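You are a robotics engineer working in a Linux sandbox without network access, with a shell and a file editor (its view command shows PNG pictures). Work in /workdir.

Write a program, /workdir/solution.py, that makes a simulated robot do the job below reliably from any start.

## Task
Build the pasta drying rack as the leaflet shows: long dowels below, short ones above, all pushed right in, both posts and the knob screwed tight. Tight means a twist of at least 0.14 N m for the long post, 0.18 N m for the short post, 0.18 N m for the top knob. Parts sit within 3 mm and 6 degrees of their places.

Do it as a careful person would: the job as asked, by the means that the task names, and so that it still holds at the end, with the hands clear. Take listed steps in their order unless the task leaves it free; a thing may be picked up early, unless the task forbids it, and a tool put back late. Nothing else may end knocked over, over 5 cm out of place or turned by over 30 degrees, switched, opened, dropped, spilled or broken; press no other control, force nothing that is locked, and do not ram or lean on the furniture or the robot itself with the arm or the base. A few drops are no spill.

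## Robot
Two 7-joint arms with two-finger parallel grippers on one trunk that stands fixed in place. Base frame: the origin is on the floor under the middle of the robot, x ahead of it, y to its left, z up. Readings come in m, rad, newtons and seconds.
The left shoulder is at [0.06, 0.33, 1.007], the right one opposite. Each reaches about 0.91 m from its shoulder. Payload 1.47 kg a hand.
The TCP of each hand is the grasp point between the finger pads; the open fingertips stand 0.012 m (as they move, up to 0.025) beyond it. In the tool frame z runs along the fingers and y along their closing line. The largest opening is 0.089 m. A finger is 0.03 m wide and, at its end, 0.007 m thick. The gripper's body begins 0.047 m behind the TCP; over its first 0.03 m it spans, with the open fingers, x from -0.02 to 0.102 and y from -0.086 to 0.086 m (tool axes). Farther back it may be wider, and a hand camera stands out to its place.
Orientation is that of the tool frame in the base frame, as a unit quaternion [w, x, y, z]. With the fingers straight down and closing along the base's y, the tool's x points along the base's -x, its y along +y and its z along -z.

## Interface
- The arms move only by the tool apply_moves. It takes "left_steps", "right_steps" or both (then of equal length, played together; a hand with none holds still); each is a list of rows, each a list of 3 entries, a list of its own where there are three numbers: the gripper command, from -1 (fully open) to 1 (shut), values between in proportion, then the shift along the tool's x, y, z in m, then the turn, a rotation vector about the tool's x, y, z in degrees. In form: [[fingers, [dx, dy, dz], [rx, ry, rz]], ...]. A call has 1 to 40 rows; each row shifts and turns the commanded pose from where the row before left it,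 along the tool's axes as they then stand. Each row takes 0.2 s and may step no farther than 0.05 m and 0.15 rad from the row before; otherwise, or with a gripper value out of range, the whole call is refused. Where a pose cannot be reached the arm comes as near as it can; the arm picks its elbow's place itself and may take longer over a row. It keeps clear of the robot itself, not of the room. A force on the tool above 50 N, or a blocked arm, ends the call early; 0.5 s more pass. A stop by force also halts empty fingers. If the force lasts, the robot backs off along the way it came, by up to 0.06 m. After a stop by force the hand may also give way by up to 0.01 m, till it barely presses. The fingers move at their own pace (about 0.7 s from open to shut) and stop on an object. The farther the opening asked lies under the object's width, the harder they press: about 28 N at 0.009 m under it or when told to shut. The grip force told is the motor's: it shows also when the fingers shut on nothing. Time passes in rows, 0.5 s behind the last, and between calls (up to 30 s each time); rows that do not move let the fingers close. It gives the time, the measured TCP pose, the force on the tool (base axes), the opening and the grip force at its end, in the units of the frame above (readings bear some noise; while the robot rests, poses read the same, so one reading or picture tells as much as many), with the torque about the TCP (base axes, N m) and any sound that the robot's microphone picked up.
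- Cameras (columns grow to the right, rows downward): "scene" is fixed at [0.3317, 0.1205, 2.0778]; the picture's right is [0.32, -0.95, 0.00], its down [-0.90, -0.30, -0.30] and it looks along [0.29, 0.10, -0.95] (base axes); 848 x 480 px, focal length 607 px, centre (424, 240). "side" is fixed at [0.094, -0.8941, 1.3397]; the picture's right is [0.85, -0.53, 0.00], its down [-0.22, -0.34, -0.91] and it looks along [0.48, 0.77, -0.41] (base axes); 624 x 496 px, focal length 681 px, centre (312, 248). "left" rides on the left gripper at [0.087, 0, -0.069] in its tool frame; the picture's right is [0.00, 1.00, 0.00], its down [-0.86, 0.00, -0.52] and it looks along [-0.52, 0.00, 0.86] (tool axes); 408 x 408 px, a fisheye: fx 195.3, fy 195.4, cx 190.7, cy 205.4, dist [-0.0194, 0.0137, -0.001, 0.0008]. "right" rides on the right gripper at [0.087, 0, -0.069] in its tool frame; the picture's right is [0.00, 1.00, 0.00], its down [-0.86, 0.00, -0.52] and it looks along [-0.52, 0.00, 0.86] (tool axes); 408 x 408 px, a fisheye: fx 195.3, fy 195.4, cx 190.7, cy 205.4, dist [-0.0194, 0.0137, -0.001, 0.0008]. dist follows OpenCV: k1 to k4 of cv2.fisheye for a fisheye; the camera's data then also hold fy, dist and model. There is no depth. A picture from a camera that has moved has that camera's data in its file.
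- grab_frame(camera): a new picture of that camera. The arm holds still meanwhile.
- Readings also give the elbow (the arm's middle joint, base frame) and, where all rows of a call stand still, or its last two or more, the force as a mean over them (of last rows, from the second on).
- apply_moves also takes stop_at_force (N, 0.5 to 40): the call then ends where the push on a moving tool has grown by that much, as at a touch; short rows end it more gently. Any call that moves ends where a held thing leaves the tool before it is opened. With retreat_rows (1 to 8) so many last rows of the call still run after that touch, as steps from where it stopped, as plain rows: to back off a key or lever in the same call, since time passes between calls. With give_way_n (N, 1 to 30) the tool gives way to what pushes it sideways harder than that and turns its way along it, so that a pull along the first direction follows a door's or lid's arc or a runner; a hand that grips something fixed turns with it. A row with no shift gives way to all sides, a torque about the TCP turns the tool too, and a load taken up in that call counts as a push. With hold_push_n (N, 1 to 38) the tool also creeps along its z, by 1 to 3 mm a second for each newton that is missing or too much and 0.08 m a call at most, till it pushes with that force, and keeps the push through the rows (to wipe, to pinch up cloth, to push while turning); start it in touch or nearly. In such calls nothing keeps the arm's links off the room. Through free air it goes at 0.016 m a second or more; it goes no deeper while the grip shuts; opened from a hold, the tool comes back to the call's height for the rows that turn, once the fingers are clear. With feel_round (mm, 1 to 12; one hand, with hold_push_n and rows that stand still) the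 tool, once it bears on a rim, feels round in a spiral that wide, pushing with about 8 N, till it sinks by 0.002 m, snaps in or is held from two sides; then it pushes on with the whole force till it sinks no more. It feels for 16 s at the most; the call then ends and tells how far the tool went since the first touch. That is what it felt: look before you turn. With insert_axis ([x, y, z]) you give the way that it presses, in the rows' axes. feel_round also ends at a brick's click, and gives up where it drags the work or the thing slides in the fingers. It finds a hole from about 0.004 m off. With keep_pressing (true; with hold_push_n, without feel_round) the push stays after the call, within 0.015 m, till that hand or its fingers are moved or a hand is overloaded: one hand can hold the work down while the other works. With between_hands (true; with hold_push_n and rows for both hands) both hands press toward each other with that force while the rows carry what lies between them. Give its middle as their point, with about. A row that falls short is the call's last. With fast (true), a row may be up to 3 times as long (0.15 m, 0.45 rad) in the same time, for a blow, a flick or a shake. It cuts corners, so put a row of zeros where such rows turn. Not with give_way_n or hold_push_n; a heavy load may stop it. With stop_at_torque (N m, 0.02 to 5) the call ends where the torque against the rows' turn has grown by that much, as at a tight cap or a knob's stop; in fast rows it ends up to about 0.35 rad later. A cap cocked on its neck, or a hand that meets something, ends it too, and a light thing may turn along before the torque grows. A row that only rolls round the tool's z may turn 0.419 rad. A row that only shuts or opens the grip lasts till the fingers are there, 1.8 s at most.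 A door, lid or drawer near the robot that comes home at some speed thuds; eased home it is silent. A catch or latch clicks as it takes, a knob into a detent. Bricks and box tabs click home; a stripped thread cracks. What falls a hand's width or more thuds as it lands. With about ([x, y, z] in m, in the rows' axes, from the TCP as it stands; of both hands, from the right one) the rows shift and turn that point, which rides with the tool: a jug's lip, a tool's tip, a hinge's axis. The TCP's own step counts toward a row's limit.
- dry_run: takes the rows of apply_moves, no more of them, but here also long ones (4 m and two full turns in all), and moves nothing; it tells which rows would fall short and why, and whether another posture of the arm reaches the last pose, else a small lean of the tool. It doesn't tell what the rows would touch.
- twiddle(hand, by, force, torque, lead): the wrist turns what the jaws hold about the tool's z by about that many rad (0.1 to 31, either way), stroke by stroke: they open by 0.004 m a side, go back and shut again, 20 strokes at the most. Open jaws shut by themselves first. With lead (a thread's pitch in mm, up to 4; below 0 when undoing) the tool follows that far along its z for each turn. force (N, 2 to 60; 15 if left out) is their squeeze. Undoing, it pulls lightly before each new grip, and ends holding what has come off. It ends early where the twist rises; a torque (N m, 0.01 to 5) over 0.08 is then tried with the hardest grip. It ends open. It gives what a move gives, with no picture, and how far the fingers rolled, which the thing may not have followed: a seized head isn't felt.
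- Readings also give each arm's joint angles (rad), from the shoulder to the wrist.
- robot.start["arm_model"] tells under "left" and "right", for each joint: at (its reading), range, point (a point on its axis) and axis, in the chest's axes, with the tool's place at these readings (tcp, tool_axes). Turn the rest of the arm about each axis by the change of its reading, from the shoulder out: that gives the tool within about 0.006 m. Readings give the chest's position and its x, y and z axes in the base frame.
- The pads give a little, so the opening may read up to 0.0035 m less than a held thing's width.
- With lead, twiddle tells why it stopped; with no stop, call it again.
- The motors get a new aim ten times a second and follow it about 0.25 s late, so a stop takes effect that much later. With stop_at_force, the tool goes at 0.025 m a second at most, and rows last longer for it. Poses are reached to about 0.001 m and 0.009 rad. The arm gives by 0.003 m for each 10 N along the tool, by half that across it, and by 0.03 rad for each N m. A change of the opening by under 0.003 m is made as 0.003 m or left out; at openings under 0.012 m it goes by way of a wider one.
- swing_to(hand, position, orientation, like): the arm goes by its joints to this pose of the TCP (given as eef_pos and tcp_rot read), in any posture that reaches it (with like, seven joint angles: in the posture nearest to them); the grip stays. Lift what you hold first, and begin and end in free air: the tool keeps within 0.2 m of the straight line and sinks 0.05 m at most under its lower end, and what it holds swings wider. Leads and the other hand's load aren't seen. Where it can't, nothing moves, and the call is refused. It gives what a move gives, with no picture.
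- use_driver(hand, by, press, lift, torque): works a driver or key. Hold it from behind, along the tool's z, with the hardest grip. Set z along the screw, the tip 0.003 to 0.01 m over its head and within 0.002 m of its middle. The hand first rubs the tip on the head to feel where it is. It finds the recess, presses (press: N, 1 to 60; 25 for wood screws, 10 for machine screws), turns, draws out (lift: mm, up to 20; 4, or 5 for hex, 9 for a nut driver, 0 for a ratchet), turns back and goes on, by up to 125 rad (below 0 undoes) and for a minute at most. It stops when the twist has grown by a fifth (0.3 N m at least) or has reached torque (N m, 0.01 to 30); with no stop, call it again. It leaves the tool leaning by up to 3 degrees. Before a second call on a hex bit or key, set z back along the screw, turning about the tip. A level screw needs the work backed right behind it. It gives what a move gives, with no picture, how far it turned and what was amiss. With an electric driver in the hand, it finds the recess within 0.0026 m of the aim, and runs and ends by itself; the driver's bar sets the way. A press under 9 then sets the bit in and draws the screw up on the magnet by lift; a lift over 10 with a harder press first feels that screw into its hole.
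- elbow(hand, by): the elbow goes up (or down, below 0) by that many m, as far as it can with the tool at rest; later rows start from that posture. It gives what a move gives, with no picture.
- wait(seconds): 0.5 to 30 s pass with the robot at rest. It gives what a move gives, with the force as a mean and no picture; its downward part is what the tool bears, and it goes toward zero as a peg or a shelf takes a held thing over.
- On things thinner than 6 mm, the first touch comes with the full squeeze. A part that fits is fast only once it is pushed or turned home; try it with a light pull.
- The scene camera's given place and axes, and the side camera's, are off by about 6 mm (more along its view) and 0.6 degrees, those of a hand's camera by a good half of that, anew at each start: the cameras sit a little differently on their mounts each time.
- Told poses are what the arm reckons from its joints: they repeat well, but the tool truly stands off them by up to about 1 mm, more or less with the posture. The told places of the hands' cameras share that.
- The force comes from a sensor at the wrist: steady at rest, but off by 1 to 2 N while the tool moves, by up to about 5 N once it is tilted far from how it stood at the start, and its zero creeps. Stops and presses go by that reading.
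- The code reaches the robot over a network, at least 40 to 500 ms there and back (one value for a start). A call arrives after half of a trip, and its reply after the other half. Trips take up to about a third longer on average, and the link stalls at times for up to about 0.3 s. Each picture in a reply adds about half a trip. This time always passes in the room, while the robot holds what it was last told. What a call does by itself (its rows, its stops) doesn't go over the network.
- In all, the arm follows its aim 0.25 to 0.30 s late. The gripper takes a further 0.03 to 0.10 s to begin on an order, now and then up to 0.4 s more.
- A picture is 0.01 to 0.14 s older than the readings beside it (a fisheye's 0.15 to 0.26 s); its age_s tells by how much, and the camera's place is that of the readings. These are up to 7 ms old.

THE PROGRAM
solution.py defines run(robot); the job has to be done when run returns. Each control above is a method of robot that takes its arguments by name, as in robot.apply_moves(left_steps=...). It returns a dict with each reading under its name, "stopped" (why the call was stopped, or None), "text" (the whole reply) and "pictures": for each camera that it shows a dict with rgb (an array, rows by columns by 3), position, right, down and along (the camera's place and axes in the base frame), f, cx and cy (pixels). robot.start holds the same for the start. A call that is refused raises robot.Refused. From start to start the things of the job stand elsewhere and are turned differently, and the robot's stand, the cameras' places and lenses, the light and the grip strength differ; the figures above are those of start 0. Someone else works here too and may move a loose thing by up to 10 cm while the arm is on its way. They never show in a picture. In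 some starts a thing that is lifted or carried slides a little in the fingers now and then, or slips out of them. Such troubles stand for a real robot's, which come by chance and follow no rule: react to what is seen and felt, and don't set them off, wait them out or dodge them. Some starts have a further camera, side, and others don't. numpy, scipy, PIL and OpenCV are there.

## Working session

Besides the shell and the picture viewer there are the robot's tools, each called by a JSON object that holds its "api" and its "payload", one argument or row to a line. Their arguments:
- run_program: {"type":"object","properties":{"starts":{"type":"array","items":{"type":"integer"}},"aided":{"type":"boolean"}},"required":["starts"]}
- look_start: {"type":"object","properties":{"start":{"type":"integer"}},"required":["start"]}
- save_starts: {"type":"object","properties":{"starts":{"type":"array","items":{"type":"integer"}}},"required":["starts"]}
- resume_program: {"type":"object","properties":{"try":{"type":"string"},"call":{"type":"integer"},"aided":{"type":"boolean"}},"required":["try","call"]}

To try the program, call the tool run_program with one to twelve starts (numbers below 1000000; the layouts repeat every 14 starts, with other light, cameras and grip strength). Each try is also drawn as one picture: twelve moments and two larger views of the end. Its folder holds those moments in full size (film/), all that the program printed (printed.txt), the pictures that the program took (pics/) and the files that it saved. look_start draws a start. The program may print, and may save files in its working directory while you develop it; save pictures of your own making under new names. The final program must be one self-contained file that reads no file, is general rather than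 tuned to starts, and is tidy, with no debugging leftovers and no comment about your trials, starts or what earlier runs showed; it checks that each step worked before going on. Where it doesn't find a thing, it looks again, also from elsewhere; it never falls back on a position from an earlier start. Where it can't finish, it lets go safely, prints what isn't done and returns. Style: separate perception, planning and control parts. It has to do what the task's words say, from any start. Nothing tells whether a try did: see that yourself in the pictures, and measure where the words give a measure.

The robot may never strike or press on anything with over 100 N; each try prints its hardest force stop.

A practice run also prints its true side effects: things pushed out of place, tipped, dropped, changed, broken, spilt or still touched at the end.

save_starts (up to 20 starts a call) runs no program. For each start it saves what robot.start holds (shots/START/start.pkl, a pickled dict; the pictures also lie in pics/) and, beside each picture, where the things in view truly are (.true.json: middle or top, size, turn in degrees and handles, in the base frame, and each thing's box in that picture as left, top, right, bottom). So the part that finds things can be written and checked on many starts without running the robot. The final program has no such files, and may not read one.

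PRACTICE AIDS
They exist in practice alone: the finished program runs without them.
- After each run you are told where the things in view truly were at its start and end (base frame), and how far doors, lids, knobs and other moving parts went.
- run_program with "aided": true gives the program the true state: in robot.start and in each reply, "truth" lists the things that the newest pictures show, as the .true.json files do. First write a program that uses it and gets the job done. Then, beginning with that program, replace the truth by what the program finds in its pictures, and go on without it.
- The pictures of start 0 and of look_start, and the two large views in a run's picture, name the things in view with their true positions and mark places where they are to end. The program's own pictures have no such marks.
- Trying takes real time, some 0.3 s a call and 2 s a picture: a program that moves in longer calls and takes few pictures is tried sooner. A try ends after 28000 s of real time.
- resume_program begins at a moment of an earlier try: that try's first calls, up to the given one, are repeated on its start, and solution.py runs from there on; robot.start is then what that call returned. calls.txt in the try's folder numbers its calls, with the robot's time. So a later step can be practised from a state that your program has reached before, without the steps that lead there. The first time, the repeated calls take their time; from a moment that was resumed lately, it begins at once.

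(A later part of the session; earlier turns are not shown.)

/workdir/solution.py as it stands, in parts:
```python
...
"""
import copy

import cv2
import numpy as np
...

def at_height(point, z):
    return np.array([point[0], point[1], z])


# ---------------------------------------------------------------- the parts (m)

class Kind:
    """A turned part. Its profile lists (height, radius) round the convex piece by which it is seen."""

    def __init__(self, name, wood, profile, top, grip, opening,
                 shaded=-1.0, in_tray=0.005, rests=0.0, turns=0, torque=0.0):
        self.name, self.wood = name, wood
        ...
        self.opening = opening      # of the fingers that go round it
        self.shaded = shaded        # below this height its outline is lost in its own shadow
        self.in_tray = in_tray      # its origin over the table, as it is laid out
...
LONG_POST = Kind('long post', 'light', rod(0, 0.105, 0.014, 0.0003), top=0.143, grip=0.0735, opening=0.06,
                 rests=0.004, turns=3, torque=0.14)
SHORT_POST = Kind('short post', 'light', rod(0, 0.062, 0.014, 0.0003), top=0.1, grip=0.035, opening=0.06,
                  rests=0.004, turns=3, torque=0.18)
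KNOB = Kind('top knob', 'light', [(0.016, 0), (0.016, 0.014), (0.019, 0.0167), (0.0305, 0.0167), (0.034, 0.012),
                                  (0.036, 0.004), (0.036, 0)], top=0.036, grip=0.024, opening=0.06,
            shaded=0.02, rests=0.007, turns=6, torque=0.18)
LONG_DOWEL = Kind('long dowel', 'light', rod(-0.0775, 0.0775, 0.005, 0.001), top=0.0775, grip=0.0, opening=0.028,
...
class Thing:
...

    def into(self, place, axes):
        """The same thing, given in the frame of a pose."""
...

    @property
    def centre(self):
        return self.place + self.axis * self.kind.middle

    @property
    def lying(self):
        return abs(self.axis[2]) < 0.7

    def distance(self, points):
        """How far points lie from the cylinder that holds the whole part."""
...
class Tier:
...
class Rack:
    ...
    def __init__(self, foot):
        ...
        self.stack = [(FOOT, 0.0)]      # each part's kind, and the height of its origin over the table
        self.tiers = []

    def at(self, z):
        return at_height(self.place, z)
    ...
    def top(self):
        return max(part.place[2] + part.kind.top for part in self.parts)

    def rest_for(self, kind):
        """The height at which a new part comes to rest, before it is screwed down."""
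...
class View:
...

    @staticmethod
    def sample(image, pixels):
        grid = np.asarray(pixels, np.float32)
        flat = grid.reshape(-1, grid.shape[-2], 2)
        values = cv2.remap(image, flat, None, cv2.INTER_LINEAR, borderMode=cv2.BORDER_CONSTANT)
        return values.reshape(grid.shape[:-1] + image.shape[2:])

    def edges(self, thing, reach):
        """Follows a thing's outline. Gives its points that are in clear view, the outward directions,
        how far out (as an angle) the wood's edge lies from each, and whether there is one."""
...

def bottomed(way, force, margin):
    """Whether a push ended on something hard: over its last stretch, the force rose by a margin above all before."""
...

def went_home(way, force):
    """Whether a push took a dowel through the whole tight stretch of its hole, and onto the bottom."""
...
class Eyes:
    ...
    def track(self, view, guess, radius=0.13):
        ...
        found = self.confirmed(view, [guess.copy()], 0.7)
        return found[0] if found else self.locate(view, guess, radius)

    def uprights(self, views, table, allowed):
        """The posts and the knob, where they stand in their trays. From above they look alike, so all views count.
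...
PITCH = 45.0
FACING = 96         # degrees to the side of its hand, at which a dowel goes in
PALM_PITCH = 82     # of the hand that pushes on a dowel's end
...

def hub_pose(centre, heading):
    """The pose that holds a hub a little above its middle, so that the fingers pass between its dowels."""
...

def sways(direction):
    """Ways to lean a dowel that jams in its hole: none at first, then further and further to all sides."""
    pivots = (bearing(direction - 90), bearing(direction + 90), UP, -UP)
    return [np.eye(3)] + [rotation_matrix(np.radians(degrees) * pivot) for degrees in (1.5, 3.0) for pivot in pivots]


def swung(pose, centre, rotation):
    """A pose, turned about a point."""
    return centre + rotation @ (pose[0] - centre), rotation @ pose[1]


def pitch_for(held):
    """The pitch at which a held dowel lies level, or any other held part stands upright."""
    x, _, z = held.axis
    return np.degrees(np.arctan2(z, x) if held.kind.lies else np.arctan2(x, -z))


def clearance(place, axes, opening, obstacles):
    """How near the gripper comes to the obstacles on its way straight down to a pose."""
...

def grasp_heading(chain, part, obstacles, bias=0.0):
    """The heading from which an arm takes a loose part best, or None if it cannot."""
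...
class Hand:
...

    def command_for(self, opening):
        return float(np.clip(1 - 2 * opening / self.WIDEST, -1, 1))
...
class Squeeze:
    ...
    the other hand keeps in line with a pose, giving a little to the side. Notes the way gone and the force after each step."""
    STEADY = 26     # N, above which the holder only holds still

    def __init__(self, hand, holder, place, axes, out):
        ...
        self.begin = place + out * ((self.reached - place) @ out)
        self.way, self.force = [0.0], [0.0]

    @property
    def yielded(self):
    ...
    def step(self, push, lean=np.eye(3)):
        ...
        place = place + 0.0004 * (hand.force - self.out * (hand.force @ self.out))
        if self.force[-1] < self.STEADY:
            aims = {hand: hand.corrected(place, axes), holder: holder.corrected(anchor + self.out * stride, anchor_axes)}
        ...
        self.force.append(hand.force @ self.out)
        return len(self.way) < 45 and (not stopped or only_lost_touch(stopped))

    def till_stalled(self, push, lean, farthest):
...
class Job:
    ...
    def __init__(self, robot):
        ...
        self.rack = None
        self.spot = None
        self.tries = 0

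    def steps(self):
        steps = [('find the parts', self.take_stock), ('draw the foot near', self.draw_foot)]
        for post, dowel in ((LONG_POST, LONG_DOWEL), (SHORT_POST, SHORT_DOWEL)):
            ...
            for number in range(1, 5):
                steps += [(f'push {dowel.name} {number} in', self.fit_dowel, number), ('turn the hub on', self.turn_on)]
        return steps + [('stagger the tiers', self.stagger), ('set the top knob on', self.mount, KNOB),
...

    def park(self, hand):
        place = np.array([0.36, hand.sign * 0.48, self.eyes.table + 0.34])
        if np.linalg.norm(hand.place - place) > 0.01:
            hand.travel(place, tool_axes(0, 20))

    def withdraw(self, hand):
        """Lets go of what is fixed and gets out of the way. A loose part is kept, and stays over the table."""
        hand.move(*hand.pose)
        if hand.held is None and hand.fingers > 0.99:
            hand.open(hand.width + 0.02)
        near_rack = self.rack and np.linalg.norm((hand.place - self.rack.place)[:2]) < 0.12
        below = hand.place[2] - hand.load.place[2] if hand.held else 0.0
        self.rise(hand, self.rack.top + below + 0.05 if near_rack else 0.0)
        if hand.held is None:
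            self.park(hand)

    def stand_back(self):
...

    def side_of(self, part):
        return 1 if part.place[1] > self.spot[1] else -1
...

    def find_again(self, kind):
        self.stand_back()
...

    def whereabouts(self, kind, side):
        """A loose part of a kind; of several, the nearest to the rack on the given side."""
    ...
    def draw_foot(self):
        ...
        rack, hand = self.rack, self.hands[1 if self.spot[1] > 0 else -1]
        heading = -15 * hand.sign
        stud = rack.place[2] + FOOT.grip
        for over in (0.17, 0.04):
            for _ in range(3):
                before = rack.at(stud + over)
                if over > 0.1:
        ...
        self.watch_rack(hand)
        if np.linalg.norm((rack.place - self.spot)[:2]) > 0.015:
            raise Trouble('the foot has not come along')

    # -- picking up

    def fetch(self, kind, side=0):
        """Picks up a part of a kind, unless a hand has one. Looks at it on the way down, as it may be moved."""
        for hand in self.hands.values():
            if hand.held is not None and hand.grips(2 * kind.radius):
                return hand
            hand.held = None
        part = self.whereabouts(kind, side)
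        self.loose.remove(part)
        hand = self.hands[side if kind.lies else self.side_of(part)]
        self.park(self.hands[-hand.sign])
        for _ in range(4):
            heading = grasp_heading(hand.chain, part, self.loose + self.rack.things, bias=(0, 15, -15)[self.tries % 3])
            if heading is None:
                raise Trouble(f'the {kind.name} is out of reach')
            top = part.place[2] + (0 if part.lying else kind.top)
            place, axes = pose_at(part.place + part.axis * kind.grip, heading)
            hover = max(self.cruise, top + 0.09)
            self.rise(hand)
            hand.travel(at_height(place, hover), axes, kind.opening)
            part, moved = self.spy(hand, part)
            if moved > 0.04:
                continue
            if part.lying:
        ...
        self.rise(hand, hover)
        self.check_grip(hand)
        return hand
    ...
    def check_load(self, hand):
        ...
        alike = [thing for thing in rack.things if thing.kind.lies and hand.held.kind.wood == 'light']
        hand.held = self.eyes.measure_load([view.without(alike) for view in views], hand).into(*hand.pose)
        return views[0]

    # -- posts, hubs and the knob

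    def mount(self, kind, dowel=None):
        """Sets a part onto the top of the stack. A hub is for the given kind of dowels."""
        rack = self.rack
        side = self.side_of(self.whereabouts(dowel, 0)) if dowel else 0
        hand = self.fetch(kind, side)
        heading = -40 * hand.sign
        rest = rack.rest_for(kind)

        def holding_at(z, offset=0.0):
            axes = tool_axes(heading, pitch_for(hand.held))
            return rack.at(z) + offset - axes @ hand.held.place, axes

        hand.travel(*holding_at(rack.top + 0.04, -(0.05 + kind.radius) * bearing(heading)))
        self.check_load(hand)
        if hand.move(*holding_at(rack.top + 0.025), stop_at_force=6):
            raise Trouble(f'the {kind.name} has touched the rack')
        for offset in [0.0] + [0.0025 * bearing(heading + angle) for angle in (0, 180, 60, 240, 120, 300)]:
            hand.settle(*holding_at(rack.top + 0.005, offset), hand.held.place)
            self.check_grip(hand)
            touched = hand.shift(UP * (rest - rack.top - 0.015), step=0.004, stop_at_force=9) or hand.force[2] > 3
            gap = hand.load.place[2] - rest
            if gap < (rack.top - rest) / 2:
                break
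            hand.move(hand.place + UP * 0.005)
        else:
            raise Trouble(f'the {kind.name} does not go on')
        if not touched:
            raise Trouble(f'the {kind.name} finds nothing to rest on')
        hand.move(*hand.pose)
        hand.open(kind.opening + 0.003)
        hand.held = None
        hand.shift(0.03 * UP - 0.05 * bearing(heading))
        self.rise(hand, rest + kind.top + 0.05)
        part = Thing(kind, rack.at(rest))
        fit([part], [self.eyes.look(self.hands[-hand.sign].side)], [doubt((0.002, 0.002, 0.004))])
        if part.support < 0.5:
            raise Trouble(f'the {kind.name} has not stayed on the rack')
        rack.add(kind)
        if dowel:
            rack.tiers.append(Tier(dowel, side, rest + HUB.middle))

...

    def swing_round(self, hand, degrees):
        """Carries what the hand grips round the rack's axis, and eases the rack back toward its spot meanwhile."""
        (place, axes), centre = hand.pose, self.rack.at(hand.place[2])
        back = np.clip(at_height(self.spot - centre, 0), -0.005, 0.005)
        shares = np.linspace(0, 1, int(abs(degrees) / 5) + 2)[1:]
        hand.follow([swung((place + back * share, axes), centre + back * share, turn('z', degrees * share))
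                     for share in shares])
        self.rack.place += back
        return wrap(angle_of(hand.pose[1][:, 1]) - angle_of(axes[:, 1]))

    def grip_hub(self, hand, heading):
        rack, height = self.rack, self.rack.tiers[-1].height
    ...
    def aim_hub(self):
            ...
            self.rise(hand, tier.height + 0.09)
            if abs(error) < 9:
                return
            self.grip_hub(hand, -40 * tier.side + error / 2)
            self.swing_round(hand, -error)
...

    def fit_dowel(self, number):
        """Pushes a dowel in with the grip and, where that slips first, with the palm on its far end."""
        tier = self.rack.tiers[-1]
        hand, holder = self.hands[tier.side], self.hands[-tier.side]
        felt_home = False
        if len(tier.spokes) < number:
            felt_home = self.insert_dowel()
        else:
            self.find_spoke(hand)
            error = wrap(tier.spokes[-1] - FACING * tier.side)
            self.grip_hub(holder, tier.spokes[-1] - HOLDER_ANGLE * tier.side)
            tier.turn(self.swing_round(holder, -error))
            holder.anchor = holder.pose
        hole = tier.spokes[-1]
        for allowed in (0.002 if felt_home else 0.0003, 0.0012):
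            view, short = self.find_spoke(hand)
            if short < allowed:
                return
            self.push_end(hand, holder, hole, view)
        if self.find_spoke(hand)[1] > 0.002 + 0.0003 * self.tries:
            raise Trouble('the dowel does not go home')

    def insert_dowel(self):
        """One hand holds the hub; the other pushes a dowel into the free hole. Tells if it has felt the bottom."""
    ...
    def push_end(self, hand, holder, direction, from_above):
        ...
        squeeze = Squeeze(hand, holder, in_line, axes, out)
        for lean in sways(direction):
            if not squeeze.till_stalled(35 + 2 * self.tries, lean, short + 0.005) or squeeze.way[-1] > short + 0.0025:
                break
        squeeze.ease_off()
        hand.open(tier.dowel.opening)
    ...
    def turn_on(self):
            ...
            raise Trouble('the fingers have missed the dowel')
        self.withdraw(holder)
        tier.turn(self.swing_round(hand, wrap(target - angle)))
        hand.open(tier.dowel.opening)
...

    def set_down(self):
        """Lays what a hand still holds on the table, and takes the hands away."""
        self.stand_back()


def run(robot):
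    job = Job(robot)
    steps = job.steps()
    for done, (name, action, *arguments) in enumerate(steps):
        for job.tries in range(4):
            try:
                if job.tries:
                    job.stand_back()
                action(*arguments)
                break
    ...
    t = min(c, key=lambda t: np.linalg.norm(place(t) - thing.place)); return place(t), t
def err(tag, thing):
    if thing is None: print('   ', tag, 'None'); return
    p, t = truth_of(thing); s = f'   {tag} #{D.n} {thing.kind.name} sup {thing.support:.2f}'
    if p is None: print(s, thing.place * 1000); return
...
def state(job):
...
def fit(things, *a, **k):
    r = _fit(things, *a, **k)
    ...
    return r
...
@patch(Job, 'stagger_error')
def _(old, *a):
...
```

```bash
cd /workdir; cp -r dev/src dev/src_044; python - <<'E'
exec(open('/workdir/dev/ed.py').read())
sub('head',"import copy\n","import copy\nfrom itertools import product\n")
sub('head','''def at_height(point, z):
    return np.array([point[0], point[1], z])
''','''def at_height(point, z):
    return np.array([point[0], point[1], z])


def swung(pose, centre, rotation):
    """A pose, turned about a point."""
    return centre + rotation @ (pose[0] - centre), rotation @ pose[1]
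''')
# ---- parts
sub('parts',"shaded=-1.0, in_tray=0.005, rests=0.0, turns=0, torque=0.0):","stub=None, shaded=-1.0, in_tray=0.005, rests=0.0, turns=0, torque=0.0):")
sub('parts',"        self.shaded = shaded ","        self.stub = stub            # the middle of its tenon or neck, if its two ends differ\n        self.shaded = shaded ")
sub('parts',"                 rests=0.004, turns=3, torque=0.14)","                 stub=0.118, rests=0.004, turns=3, torque=0.14)")
sub('parts',"                  rests=0.004, turns=3, torque=0.18)","                  stub=0.075, rests=0.004, turns=3, torque=0.18)")
sub('parts',"            shaded=0.02, rests=0.007","            stub=0.005, shaded=0.02, rests=0.007")
sub('parts','''    def into(self, place, axes):''','''    def toward(self, direction):
        """The same thing, end for end if its axis points against a direction."""
        axis = self.axis if self.axis @ direction >= 0 else -self.axis
        return Thing(self.kind, self.centre - axis * self.kind.middle, axis)

    def into(self, place, axes):''')
sub('parts','''    def distance(self, points):''','''    @property
    def top(self):
        return self.centre[2] + self.kind.radius if self.lying else self.place[2] + self.kind.top

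    def distance(self, points):''')
sub('parts',"return max(part.place[2] + part.kind.top for part in self.parts)","return max(part.top for part in self.parts)")
sub('parts','''    def rest_for(self, kind):''','''    @property
    def handle(self):
        """The uppermost part by which the rack can be held."""
        return [part for part in self.parts if part.kind is not KNOB][-1]

    def rest_for(self, kind):''')

# ---- perception
method('percep','bottomed','')
method('percep','went_home','')
sub('percep','''    def uprights(self, views''','''    def strays(self, view, kind, allowed):
        """What seem to be parts of a kind that lie or stand anyhow, the likeliest first."""
        things = []
        for lying in (True,) if kind.lies else (True, False):
            level = self.table + 0.005 + (kind.radius if lying else kind.middle)
            things += self.confirmed(view, view.search(kind, level, allowed, lying)[:8], 0.4)
        return sorted(things, key=lambda thing: -thing.support)

    def pin_down(self, views, guess):
        """Measures a stray part from several views; it may lie aslant, and on top of something. None if it is not there."""
        kind, things = guess.kind, []
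        for view in views:
            for found in self.strays(view, kind, self.near(guess.centre, 0.06))[:2]:
                sight = (found.centre - view.place) / (found.centre - view.place)[2]
                slopes = (-0.15, 0.0, 0.15) if found.lying else (0.0,)
                senses = (1, -1) if found.lying and kind.stub else (1,)
                for rise, slope, sense in product((-0.003, 0.006, 0.015), slopes, senses):
                    axis = unit(sense * found.axis + slope * UP)
                    things.append(Thing(kind, found.centre + rise * sight - axis * kind.middle, axis))
                    fit(things[-1:], views, [doubt((0.004, 0.004, 0.005), (0.05, 0.05, 0.05))])
            if any(thing.support > 0.8 for thing in things):
                break

        def merit(thing):
            stub = [thing.place + thing.axis * (kind.stub or kind.middle)]
            return thing.support + 0.3 * np.mean([view.sample(view.wood['light'], view.project(stub)) for view in views])

        return max((thing for thing in things if thing.support > 0.55), key=merit, default=None)

    def bare_patches(self, view, near):
        """Even patches of the table or of a tray, long enough for a dowel that points ahead; the best first."""
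        def grid(x, y, z):
            return np.stack(np.meshgrid(x, y, z), -1).reshape(-1, 3)

        places = grid(WORK_X + np.arange(0.02, 0.13, 0.02), near[1] + np.arange(-0.4, 0.4, 0.01), self.table)
        points = places[:, None] + grid(np.linspace(-0.08, 0.08, 33), np.linspace(-0.03, 0.03, 13), 0)
        colours = np.log(view.sample(view.rgb, view.project(points)) + 20)
        uneven = np.linalg.norm(colours - np.median(colours, axis=1, keepdims=True), axis=2)
        cost = np.percentile(uneven, 97, axis=1) + 0.5 * np.linalg.norm(places - near, axis=1)
        return [places[i] for i in np.argsort(cost) if self.within_reach(points[i]).all()]

    def uprights(self, views''')
sub('percep',"        return found[0] if found else self.locate(view, guess, radius)\n","        found = found[0] if found else self.locate(view, guess, radius)\n        return found and found.toward(guess.axis)\n")

# ---- planning
sub('plan',"FACING = 96 ","FACING = 94 ")
method('plan','swung','')
method('plan','sways','''
def sways(direction):
    """Ways to lean a dowel that jams in its hole, each with its size in degrees. Most are toward the robot,
    the way in which a hard push rolls the hub between the holder's fingers."""
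    for aside, up in ((0, 0), (2.5, 0), (5, 0), (1, 1.5), (1, -1.5), (-2, 0), (7.5, 0), (4, 3), (4, -3), (0, 0)):
        vector = aside * np.sign(direction) * UP + up * bearing(direction - 90)
        yield np.hypot(aside, up), rotation_matrix(np.radians(vector))


def went_home(way, force):
    """Whether a push took a dowel through the whole tight stretch of its hole, and ended on something hard."""
    way, force = np.array(way), np.array(force)
    sliding = force[way < way[-1] - 0.0015].max(initial=0)
    return way[-1] - way[np.argmax(force > 5)] > FIT_LENGTH - 0.0015 and force[-1] > max(sliding + 4, 22)
''')
method('plan','clearance','''
def handy(held):
    """Whether a part sits in the fingers so that it can be fitted."""
    if held.kind.lies:
        return 35 < pitch_for(held) < 70 and (held.place - PAD) @ held.axis + held.kind.top > 0.04
    return 20 < pitch_for(held) < 105


def clearance(place, axes, opening, obstacles):
    """How near the hand comes to the obstacles on its way straight down to a pose."""
    camera = np.array(list(product((0.06, 0.1), (-0.03, 0, 0.03), (-0.07,))))
    wrist = np.array(list(product((-0.05, 0, 0.05), (-0.05, 0, 0.05), np.arange(-0.3, -0.14, 0.03))))
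    points = place + np.concatenate(gripper_boxes(opening) + [camera, wrist]) @ axes.T
    points = points + np.arange(0, 0.28, 0.014)[:, None, None] * UP
    return min([obstacle.distance(points).min() for obstacle in obstacles], default=1.0)
''')
method('plan','grasp_heading','''
class Grasp:
    """A way to take a loose part. A lying part may be taken with a skew: the fingers then turn it as they shut."""

    def __init__(self, hand, kind, heading, pitch=PITCH, skew=0.0, aside=0.0, flaw=0.0):
        self.hand, self.heading, self.pitch, self.skew = hand, heading + skew, pitch, skew
        self.along = kind.grip + aside
        self.opening = min(kind.opening + 0.0008 * abs(skew), 0.085)
        self.flaw = flaw + 0.0005 * abs(skew)       # counts like so much less room round the fingers

    def pose(self, part, rise=0.0):
        heading = self.heading + part.lying * wrap(angle_of(part.axis) + self.skew - self.heading, 180)
        return pose_at(part.place + part.axis * self.along + UP * rise, heading, self.pitch)


def grasps(hand, part, fits, bias):
    """Ways for a hand to take a part. Those after which it cannot fit the part only serve to put it in a better place."""
    kind, outward = part.kind, angle_of(part.place - hand.chain.shoulder)
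    flaw = 0.0 if fits else 0.2
    if not part.lying:
        for aside in range(-45, 46, 15):
            yield Grasp(hand, kind, outward + aside, flaw=flaw + 1e-4 * abs(aside - bias))
        return
    for sense, skew in product((1, -1), (0, 20, -20, 40, -40)):
        heading, slope = angle_of(sense * part.axis), np.degrees(np.arcsin(sense * part.axis[2]))
        turned = 1e-4 * abs(wrap(heading - outward))
        if kind.lies or sense > 0 or not kind.stub:
            for pitch in (PITCH,) if kind.lies else (0, 10):
                yield Grasp(hand, kind, heading, pitch + slope, skew, flaw=flaw + turned + 1e-5 * pitch)
        for share, pitch in product((0, 0.35, -0.35), (PITCH, 15)):
            yield Grasp(hand, kind, heading, pitch, skew, kind.middle - kind.grip + share * kind.length,
                        0.2 + turned + 0.03 * abs(share))


def best_grasp(ways, part, loose, rack):
    """Of the ways that are in reach and keep off the rack, the one with the most room; or None."""
    def room(grasp, obstacles):
        return clearance(*grasp.pose(part), grasp.opening, obstacles)

    near = [other for other in loose if np.linalg.norm(other.centre - part.centre) < 0.2]
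    best, merit = None, -1.0
    for grasp in sorted(ways, key=lambda each: each.flaw):
        if 0.03 - grasp.flaw < merit:
            break
        rack_room = room(grasp, rack.things[1:])
        score = min(room(grasp, near), rack_room, 0.03) - grasp.flaw
        if score > merit and rack_room > 0.004 and all(
                grasp.hand.chain.posture(*grasp.pose(part, rise)) is not None for rise in (0, 0.14)):
            best, merit = grasp, score
    return best
''')

# ---- control
sub('control',"    def command_for(self, opening):",'''    def check_grip(self):
        kind = self.held.kind
        if not self.grips(2 * kind.radius):
            self.held = None
            raise Trouble(f'the {kind.name} has slipped out of the fingers')

    def command_for(self, opening):''')
sub('control',"    STEADY = 26     # N, above which the holder only holds still\n","")
sub('control',"        self.way, self.force = [0.0], [0.0]\n","        self.way, self.force = [0.0], [0.0]\n        self.steady = 26    # N, above which the holder only holds still\n")
sub('control',"if self.force[-1] < self.STEADY:","if self.force[-1] < self.steady:")
sub('control',"""        return len(self.way) < 45 and (not stopped or only_lost_touch(stopped))
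""","""        if stopped and holder in aims and 'blocked' in stopped:
            self.steady, stopped = -np.inf, None
        return len(self.way) < 45 and (not stopped or only_lost_touch(stopped))
""")

# ---- job
sub('job',"        self.spot = None\n","        self.spot = None\n        self.scene = None\n")
method('job','cruise','''
    @property
    def cruise(self):
        """A height for the TCP at which the fingers pass over the loose parts and the rack."""
        return max(self.eyes.table + 0.2, self.rack.top + 0.04 if self.rack else 0.0)
''')
method('job','park','''
    def park(self, hand):
        """An empty hand waits beside the robot, a loaded one over its tray."""
        if hand.held is None:
            place, axes = np.array([0.36, hand.sign * 0.48, self.eyes.table + 0.34]), tool_axes(0, 20)
        else:
            place, axes = at_height(self.spot + [0.08, hand.sign * 0.28, 0], self.cruise + 0.03), tool_axes(0)
        if np.linalg.norm(hand.place - place) > 0.01:
            hand.travel(place, axes)
''')
method('job','withdraw','''
    def withdraw(self, hand):
        """Lets go of what is fixed and gets out of the way. A loose part is kept."""
        hand.move(*hand.pose)
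        if hand.held is not None and not hand.grips(2 * hand.held.kind.radius):
            hand.held = None
        if hand.held is None and hand.fingers > 0.99:
            hand.open(hand.width + 0.02)
        self.rise(hand, self.cruise + (max(hand.place[2] - hand.load.place[2], 0) if hand.held else 0.0))
        self.park(hand)
''')
sub('job','''    def side_of(self, part):''','''    def get_ready(self):
        """Before a step is tried again, the hands get clear. Before any step, the rack has to be at its spot."""
        moved = self.rack and self.rack.drawn and np.linalg.norm((self.rack.place - self.spot)[:2]) > 0.022
        if self.tries or moved:
            self.stand_back()
        if moved:
            self.draw_rack()

    def side_of(self, part):''')
sub('parts',"        self.tiers = []\n","        self.tiers = []\n        self.drawn = False      # whether it has been brought to the spot where it is built\n")
method('job','take_stock','''
    def lookouts(self):
        """Views of the table: by the scene camera first, then by the hands' cameras from several places."""
        self.stand_back()
        self.scene = self.eyes.look('scene')
        if self.rack is None:
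            self.eyes.find_table(self.scene)
        yield self.scene
        for side, (x, y, heading) in product(self.hands, ((0.52, 0.45, 0), (0.72, 0.25, -15), (0.52, 0.12, -25))):
            hand = self.hands[side]
            self.park(self.hands[-side])
            hand.travel(*pose_at(np.array([x, y * side, self.cruise + 0.03]), heading * side), opening=0.004)
            yield self.eyes.look(hand.side)

    def take_stock(self):
        """Finds the foot and the hubs; each hand's camera then looks at the tray round one hub from many sides."""
        eyes, feet, hubs = self.eyes, [], []
        for view in self.lookouts():
            feet = feet or eyes.as_laid_out(view, FOOT)
            hubs += eyes.as_laid_out(view.without(hubs), HUB)
            if feet and len(hubs) >= 2:
                break
        else:
            raise Trouble('the foot and the hubs are not to be seen')
        foot, heights, shifts, seen = feet[0], [], [], []
        for side, hub in zip((-1, 1), sorted(hubs[:2], key=lambda each: each.place[1])):
            hand, views = self.hands[side], []
            self.park(self.hands[-side])
            for pose in survey_poses(hub, side):
                hand.travel(*pose, opening=0.004)
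                views.append(eyes.look(hand.side))
            parts, table = eyes.calibrate(hand.side, views, foot, hub)
            heights.append(table)
            shifts += [part.place - guess.place for part in parts for guess in (foot, hub) if guess.kind is part.kind]
            seen += parts
        eyes.table = np.mean(heights)
        shift = at_height(np.median(shifts, axis=0) if shifts else 0 * UP, 0)
        eyes.mounts['scene'][:3] += shift @ self.scene.told_axes
        self.rack = Rack(Thing(FOOT, at_height(foot.place + shift, eyes.table)))
        self.spot = eyes.work_spot(self.scene, self.rack.parts[0])
        self.loose = [part for part in seen if part.kind is not FOOT]
        for kind in (LONG_DOWEL, SHORT_DOWEL):
            self.loose += eyes.as_laid_out(self.scene, kind)[:KIT[kind]]
''')
method('job','find_again','''
    def missing(self, kind):
        known = self.rack.things + self.loose + [hand.held for hand in self.hands.values() if hand.held]
        return sum(thing.kind is kind for thing in known) < KIT[kind]

    def alike(self, kind):
        """The known things that could be taken for a part of a kind."""
        return [thing for thing in self.rack.things + self.loose if thing.kind.wood == kind.wood]

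    def find_again(self, kind):
        """Looks all over the table for a part that has fallen or has been moved."""
        wrong = []
        for view in self.lookouts():
            for guess in self.eyes.strays(view.without(self.alike(kind)), kind, self.eyes.within_reach)[:3]:
                if all(separation(guess, other) > 0.03 for other in wrong):
                    part = self.inspect(guess)
                    if part is not None:
                        self.loose.append(part)
                        return
                    wrong.append(guess)

    def inspect(self, guess):
        """Looks at what seems to be a stray part from three sides. Gives the part, or None."""
        hand = self.hands[self.side_of(guess)]
        heading, views = angle_of(guess.place - hand.chain.shoulder), []
        self.park(self.hands[-hand.sign])
        for offset in ((-0.13, 0, 0), (-0.04, 0.08, 0), (-0.04, -0.08, 0)):
            pose = pose_at(at_height(guess.centre, self.cruise) + turn('z', heading) @ offset, heading)
            if hand.chain.posture(*pose) is not None:
                hand.travel(*pose, opening=0.004)
                views.append(self.eyes.look(hand.side).without(self.alike(guess.kind)))
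        return self.eyes.pin_down(views, guess) if len(views) > 1 else None
''')
method('job','whereabouts','''
    def choose(self, kind, side):
        """A loose part of a kind and the way to take it; of several, the nearest to the rack on the given side."""
        if self.missing(kind):
            self.find_again(kind)
        parts = [part for part in self.loose if part.kind is kind]
        if not parts:
            raise Trouble(f'no {kind.name} is to be seen')
        for part in sorted(parts, key=lambda each: np.linalg.norm(each.place - self.spot - [0, 0.1 * side, 0])):
            first = side if kind.lies else self.side_of(part)
            ways = list(grasps(self.hands[first], part, 0.0, (0, 15, -15)[self.tries % 3]))
            ways += grasps(self.hands[-first], part, 0.2 if kind.lies else 0.05, 0)
            grasp = best_grasp(ways, part, [other for other in self.loose if other is not part], self.rack)
            if grasp is not None:
                return part, grasp
        raise Trouble(f'the {kind.name} is out of reach')
''')
sub('plan','def grasps(hand, part, fits, bias):','def grasps(hand, part, flaw, bias):')
sub('plan','    flaw = 0.0 if fits else 0.2\n','')
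sub('plan',"                        0.2 + turned + 0.03 * abs(share))","                        flaw + 0.2 + turned + 0.03 * abs(share))")
sub('job',"""        if np.linalg.norm((rack.place - self.spot)[:2]) > 0.015:
            raise Trouble('the foot has not come along')
""","""        if np.linalg.norm((rack.place - self.spot)[:2]) > 0.015:
            raise Trouble('the foot has not come along')
        rack.drawn = True

    def draw_rack(self):
        \"\"\"Slides the rack back to its spot. It leans a little before it slides, so the hand goes too far and back.\"\"\"
        rack, hand = self.rack, self.hands[1 if self.rack.place[1] > 0 else -1]
        if rack.handle.kind is FOOT:
            return self.draw_foot()
        heading = -30 * hand.sign
        if rack.handle.kind is HUB and rack.tiers[-1].spokes:
            heading += wrap(rack.tiers[-1].spokes[0] + 45 - heading, 90)
        self.grip_rack(hand, heading)
        drag = at_height(self.spot - rack.place, 0)
        hand.shift(drag + 0.01 * unit(drag), step=0.01)
        hand.shift(-0.008 * unit(drag))
        hand.move(*hand.pose)
        rack.place += drag
        hand.open(0.08)
        self.rise(hand)
        self.watch_rack(hand)
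        self.park(hand)
        if len(rack.tiers) == 2 and len(rack.tiers[-1].spokes) == 4:
            self.stagger()
        elif rack.handle.kind is HUB and rack.tiers[-1].spokes:
            self.find_spoke(self.hands[rack.tiers[-1].side])
""")
method('job','fetch','''
    def fetch(self, kind, side):
        """Gives a hand that holds a part of a kind so that it can be fitted; for a dowel, the hand of the given side."""
        for _ in range(4):
            for hand in self.hands.values():
                if hand.held is not None:
                    hand.check_grip()
                    if handy(hand.held) and (hand.sign == side or not kind.lies):
                        return hand
                    self.lay_down(hand, side or hand.sign)
            self.pick_up(kind, side)
        raise Trouble(f'the {kind.name} cannot be taken in a useful way')

    def pick_up(self, kind, side):
        """Looks at the part twice on the way down, as it may be moved meanwhile."""
        for _ in range(4):
            part, grasp = self.choose(kind, side)
            hand = grasp.hand
            self.park(self.hands[-hand.sign])
            self.rise(hand)
            place, axes = grasp.pose(part)
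            hover = max(self.cruise, part.top + 0.09)
            hand.travel(at_height(place, hover if grasp.pitch > 30 else self.cruise), axes, grasp.opening)
            if self.spy(hand, part) < 0.04:
                place, axes = grasp.pose(part)
                hand.move(at_height(place, part.top + 0.055), axes)
                if self.spy(hand, part) < 0.01:
                    break
                self.rise(hand)
        else:
            raise Trouble(f'the {kind.name} does not stay in one place')
        self.loose = [other for other in self.loose if other.kind is not kind or separation(other, part) > 0.008]
        place, axes = grasp.pose(part)
        hand.settle(at_height(place, part.top + 0.045), axes)
        if hand.move(place, step=0.005, stop_at_force=8) or hand.force[2] > 2.5:
            if hand.place[2] - place[2] > 0.011:
                raise Trouble(f'the fingers have met something beside the {kind.name}')
            place[2] = hand.place[2] + 0.0015
        hand.settle(place, axes)
        held = (part if kind.stub or not part.lying else part.toward(axes[:, 0])).into(*hand.pose)
        hand.close()
        if not hand.grips(2 * kind.radius):
            raise Trouble(f'the fingers have missed the {kind.name}')
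        axis = unit(held.axis * [1, 0, 1])
        hand.held = Thing(kind, (held.place + held.axis * grasp.along) * [1, 0, 1] - axis * grasp.along, axis)
        hand.shift(UP * 0.03, step=0.015)
        self.rise(hand, hover)
        hand.check_grip()

    def lay_down(self, hand, side):
        """Puts what a hand holds on a bare patch to one side of the rack."""
        held = hand.held
        axes = tool_axes(0, min((pitch_for(held) + 10) % (180 if held.kind.lies else 90) - 10, 70))
        lowest = axes @ held.centre - UP * (held.kind.radius if held.out_of(0, axes).lying else held.kind.middle)
        for patch in self.eyes.bare_patches(self.scene, self.spot + [0.05, 0.2 * side, 0]):
            place = patch - lowest
            if clearance(place, axes, 0.06, self.rack.things + self.loose) > 0.01 and all(
                    each.chain.posture(place + UP * rise, axes) is not None
                    for each in (hand, self.hands[side]) for rise in (0, 0.2)):
                break
        else:
            raise Trouble(f'there is no room to put the {held.kind.name} down')
        self.park(self.hands[-hand.sign])
        self.withdraw(hand)
        hand.travel(at_height(place, hand.place[2]), axes)
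        hand.settle(place + UP * 0.05, axes)
        hand.move(place - UP * 0.015, step=0.005, stop_at_force=4)
        hand.move(*hand.pose)
        hand.open(2 * held.kind.radius + 0.02)
        hand.held = None
        self.rise(hand)
''')
method('job','spy','''
    def spy(self, hand, part):
        """Looks at a loose part and notes where it is. Tells how far that is from where it was."""
        view = self.eyes.look(hand.side).without(self.rack.things[part.kind.wood == 'light':])
        found = self.eyes.track(view, part)
        if found is None:
            self.loose.remove(part)
            raise Trouble(f'the {part.kind.name} is not where it was')
        moved = np.linalg.norm(found.centre - part.centre)
        part.place, part.axis = found.place, found.axis
        return moved
''')
method('job','check_grip','')
sub('job',"self.check_grip(hand)","hand.check_grip()",0)
sub('job',"""        hand.held = self.eyes.measure_load([view.without(alike) for view in views], hand).into(*hand.pose)
""","""        hand.held = self.eyes.measure_load([view.without(alike) for view in views], hand).into(*hand.pose)
        if not handy(hand.held):
            raise Trouble(f'the {hand.held.kind.name} has slid too far in the fingers')
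""")
method('job','mount','''
    def mount(self, kind, dowel=None):
        """Sets a part onto the top of the stack. A hub is for the given kind of dowels."""
        rack = self.rack
        side = 1 if sum(self.side_of(part) for part in self.loose if part.kind is dowel) > 0 else -1
        if not (self.missing(kind) and self.is_on_top(kind)):
            hand = self.fetch(kind, side if dowel else 0)
            self.set_on(hand)
            if not self.eyes.on_top(self.eyes.look(self.hands[-hand.sign].side), rack, kind):
                raise Trouble(f'the {kind.name} has not stayed on the rack')
        rack.add(kind)
        if dowel:
            rack.tiers.append(Tier(dowel, side, rack.handle.centre[2]))

    def is_on_top(self, kind):
        """Whether a part that is missing has landed in its place."""
        hand, middle = self.hands[1], self.rack.at(self.rack.rest_for(kind) + kind.middle)
        self.park(self.hands[-1])
        hand.travel(*pose_at(at_height(middle, self.cruise) - 0.17 * bearing(-50), -50), opening=0.08)
        return self.eyes.on_top(self.watch_rack(hand), self.rack, kind)

    def set_on(self, hand):
        """Lowers the held part onto the stud, feeling for it round about if need be, and lets go."""
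        rack, kind = self.rack, hand.held.kind
        heading, rest = -40 * hand.sign, rack.rest_for(kind)

        def holding_at(z, offset=0.0):
            axes = tool_axes(heading, pitch_for(hand.held))
            return rack.at(z) + offset - axes @ hand.held.place, axes

        in_sight = heading + (180 if pitch_for(hand.held) < 65 else 120 * hand.sign)
        place, axes = holding_at(rack.top + 0.04, (0.05 + kind.radius) * bearing(in_sight))
        self.rise(hand, place[2] - 0.04)
        hand.travel(place, axes)
        self.check_load(hand)
        if hand.move(*holding_at(rack.top + 0.025), stop_at_force=6):
            raise Trouble(f'the {kind.name} has touched the rack')
        for offset in [0.0] + [0.0025 * bearing(heading + angle) for angle in (0, 180, 60, 240, 120, 300)]:
            hand.settle(*holding_at(rack.top + 0.005, offset), hand.held.place)
            hand.check_grip()
            touched = hand.shift(UP * (rest - rack.top - 0.015), step=0.004, stop_at_force=9) or hand.force[2] > 3
            if hand.load.place[2] < (rack.top + rest) / 2:
                break
            hand.move(hand.place + UP * 0.005)
        else:
            raise Trouble(f'the {kind.name} does not go on')
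        if not touched:
            raise Trouble(f'the {kind.name} finds nothing to rest on')
        hand.move(*hand.pose)
        hand.open(kind.opening + 0.003)
        hand.held = None
        hand.shift(0.03 * UP - 0.05 * bearing(heading))
        self.rise(hand, rest + kind.top + 0.05)
''')
sub('percep','''    @staticmethod
    def newest_dowel''','''    @staticmethod
    def on_top(view, rack, kind):
        """Whether a view from the side shows a new part of a kind on the rack."""
        part = Thing(kind, rack.at(rack.rest_for(kind)))
        fit([part], [view], [doubt((0.002, 0.002, 0.004))])
        return part.support > 0.5

    @staticmethod
    def newest_dowel''')
method('job','swing_round','''
    def swing_round(self, hand, degrees):
        """Carries what the hand grips round the rack's axis. Tells how far it has turned."""
        pose = hand.pose
        hand.follow([swung(pose, self.rack.place, turn('z', angle))
                     for angle in np.linspace(0, degrees, int(abs(degrees) / 5) + 2)[1:]])
        return wrap(angle_of(hand.pose[1][:, 1]) - angle_of(pose[1][:, 1]))
''')
method('job','grip_hub','''
    def grip_rack(self, hand, heading):
        """Takes the rack by its uppermost hub or post."""
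        rack, part = self.rack, self.rack.handle
        height = part.place[2] + part.kind.grip
        hand.travel(*holding_pose(rack.at(rack.top + 0.045), heading), opening=0.08)
        self.watch_rack(hand)
        hand.move(*holding_pose(rack.at(rack.top + 0.045), heading))
        hand.settle(*holding_pose(rack.at(height), heading))
        hand.close()
        if not hand.grips(2 * part.kind.radius):
            raise Trouble(f'the fingers have missed the {part.kind.name}')
''')
sub('job',"self.grip_hub(","self.grip_rack(",0)
sub('plan',"def hub_pose(","def holding_pose(")
sub('job',"        for _ in range(3):\n            hand.travel(*pose_at(rack.at(tier.height + 0.03)","        for allowed in (7, 9, 12):\n            hand.travel(*pose_at(rack.at(tier.height + 0.03)")
sub('job',"if abs(error) < 9:","if abs(error) < allowed:")
method('job','fit_dowel','''
    def fit_dowel(self, number):
        """Pushes a dowel in with the grip and, where that slips first, with the palm on its far end."""
        tier = self.rack.tiers[-1]
        hand, holder = self.hands[tier.side], self.hands[-tier.side]
        felt_home = False
        if len(tier.spokes) < number:
            felt_home = self.insert_dowel()
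        else:
            self.find_spoke(hand)
            self.grip_rack(holder, tier.spokes[-1] - HOLDER_ANGLE * tier.side)
            tier.turn(self.swing_round(holder, wrap(FACING * tier.side - tier.spokes[-1])))
            holder.anchor = holder.pose
        hole = tier.spokes[-1]
        for allowed in () if felt_home else (0.0003, 0.0012):
            view, short = self.find_spoke(hand)
            if short < allowed:
                break
            self.push_end(hand, holder, hole, view)
        self.withdraw(holder)
        if self.find_spoke(hand)[1] > 0.002 + 0.0003 * self.tries:
            raise Trouble('the dowel does not go home')
''')
sub('job',"""        for lean in sways(direction):
            if not squeeze.till_stalled(35 + 2 * self.tries, lean, short + 0.005) or squeeze.way[-1] > short + 0.0025:
                break
""","""        for size, lean in sways(direction):
            left = short + 0.0025 - squeeze.way[-1]
            if left > 0 and size < 2 + 800 * left and not squeeze.till_stalled(35 + self.tries, lean, short + 0.005):
                break
""")
sub('job',"        hand, holder = self.hands[tier.side], self.hands[-tier.side]\n        target =","        hand = self.hands[tier.side]\n        target =")
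sub('job',"        self.withdraw(holder)\n        tier.turn(self.swing_round(hand, wrap(target - angle)))","        tier.turn(self.swing_round(hand, wrap(target - angle)))")
method('job','set_down','''
    def set_down(self):
        """Takes the hands away, and puts what they still hold on the table."""
        self.stand_back()
        for hand in self.hands.values():
            if hand.held is not None:
                self.lay_down(hand, hand.sign)
                self.park(hand)
''')
sub('job',"""                if job.tries:
                    job.stand_back()
""","""                job.get_ready()
""")
sub('job',"""        heading = -15 * hand.sign
        stud = rack.place[2] + FOOT.grip
""","""        heading, stud = -15 * hand.sign, rack.place[2] + FOOT.grip
        self.park(self.hands[-hand.sign])
""")
sub('hook',"== 'mount': err('on', things[0])","== 'on_top': err('on', things[0])")
sub('hook',"not in ('body', 'eyes', 'hands')}","not in ('body', 'eyes', 'hands', 'scene')}")
sub('hook',"@patch(Job, 'stagger_error')","""@patch(Eyes, 'pin_down')
def _(old, s, views, guess):
    t = old(s, views, guess); print('    guess', guess.centre * 1000, 'lying' if guess.lying else 'up', '%.2f' % guess.support, end=''); err('pin', t)
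    if t: print('    axis', np.round(t.axis, 2).tolist(), t.centre * 1000)
    return t
@patch(Job, 'choose')
def _(old, s, *a):
    p, g = old(s, *a)
    if g.flaw > 0.008 or abs(g.pitch - 45) > 1: print('    grasp', g.hand.side, 'h %.0f p %.0f skew %.0f along %.3f flaw %.3f' % (g.heading, g.pitch, g.skew, g.along, g.flaw))
    return p, g
@patch(Job, 'lay_down')
def _(old, s, hand, side):
    old(s, hand, side); print('    laid down at', hand.place * 1000)
@patch(Job, 'draw_rack')
def _(old, s):
    print('    DRAW from', s.rack.place * 1000); old(s); print('    DRAWN to', s.rack.place * 1000)
@patch(Job, 'stagger_error')""")
sub('hook',"            if not job.tries: open(","            D.step = i\n            if not job.tries: open(")
sub('hook',"def err(tag, thing):","def err(tag, thing):\n    if thing is not None and tag == 'track': tag = 'track'")
sub('hook',"""    if thing is not None and tag == 'track': tag = 'track'\n""","")
sub('hook',"s = f'   {tag} #{D.n} {thing.kind.name} sup {thing.support:.2f}'","s = f'   {tag} #{D.n} {thing.kind.name}' + (f' sup {thing.support:.2f}' if thing.support else '')")
E
python dev/mk.py final; python -m pyflakes solution.py 2>&1 | head; wc -l solution.py; awk 'length>120' solution.py | cut -c1-140
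```

```text
python3.13: No module named pyflakes
1925 solution.py
        offset = steps[6 + best] + 0.25 * np.clip((before - after) / np.minimum(before - 2 * here + after, -1e-3), -2, 2)
                inner, outer = (group[:, None] + self.project(points + across * gap) - middle for gap in (-0.004, 0.004))
            if score > 0.3 and len(things) < 16 and all(separation(thing, other) > kind.radius + 0.005 for other in things):
        return np.array([(clear * (self.sample(wood, inner) - self.sample(wood, outer))).sum(axis=1), clear.sum(axis=1)])
        """Measures a stray part from several views; it may lie aslant, and on top of something. None if it is not there."""
            return thing.support + 0.3 * np.mean([view.sample(view.wood['light'], view.project(stub)) for view in views])
        free = (view.sample(view.green.astype(np.float32), view.project(places)) > 0.5) | (foot.distance(places) < 0.012)
    """Ways for a hand to take a part. Those after which it cannot fit the part only serve to put it in a better place."""
    the other hand keeps in line with a pose, giving a little to the side. Notes the way gone and the force after each step."""
        place, axes = swung((self.begin - self.out * (self.way[-1] + stride), self.axes), anchor + anchor_axes @ PAD, lean)
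            aims = {hand: hand.corrected(place, axes), holder: holder.corrected(anchor + self.out * stride, anchor_axes)}
        """Gives a hand that holds a part of a kind so that it can be fitted; for a dowel, the hand of the given side."""
        """Looks down on both tiers. Gives the degrees by which the upper one is off the middle between the lower dowels."""
```

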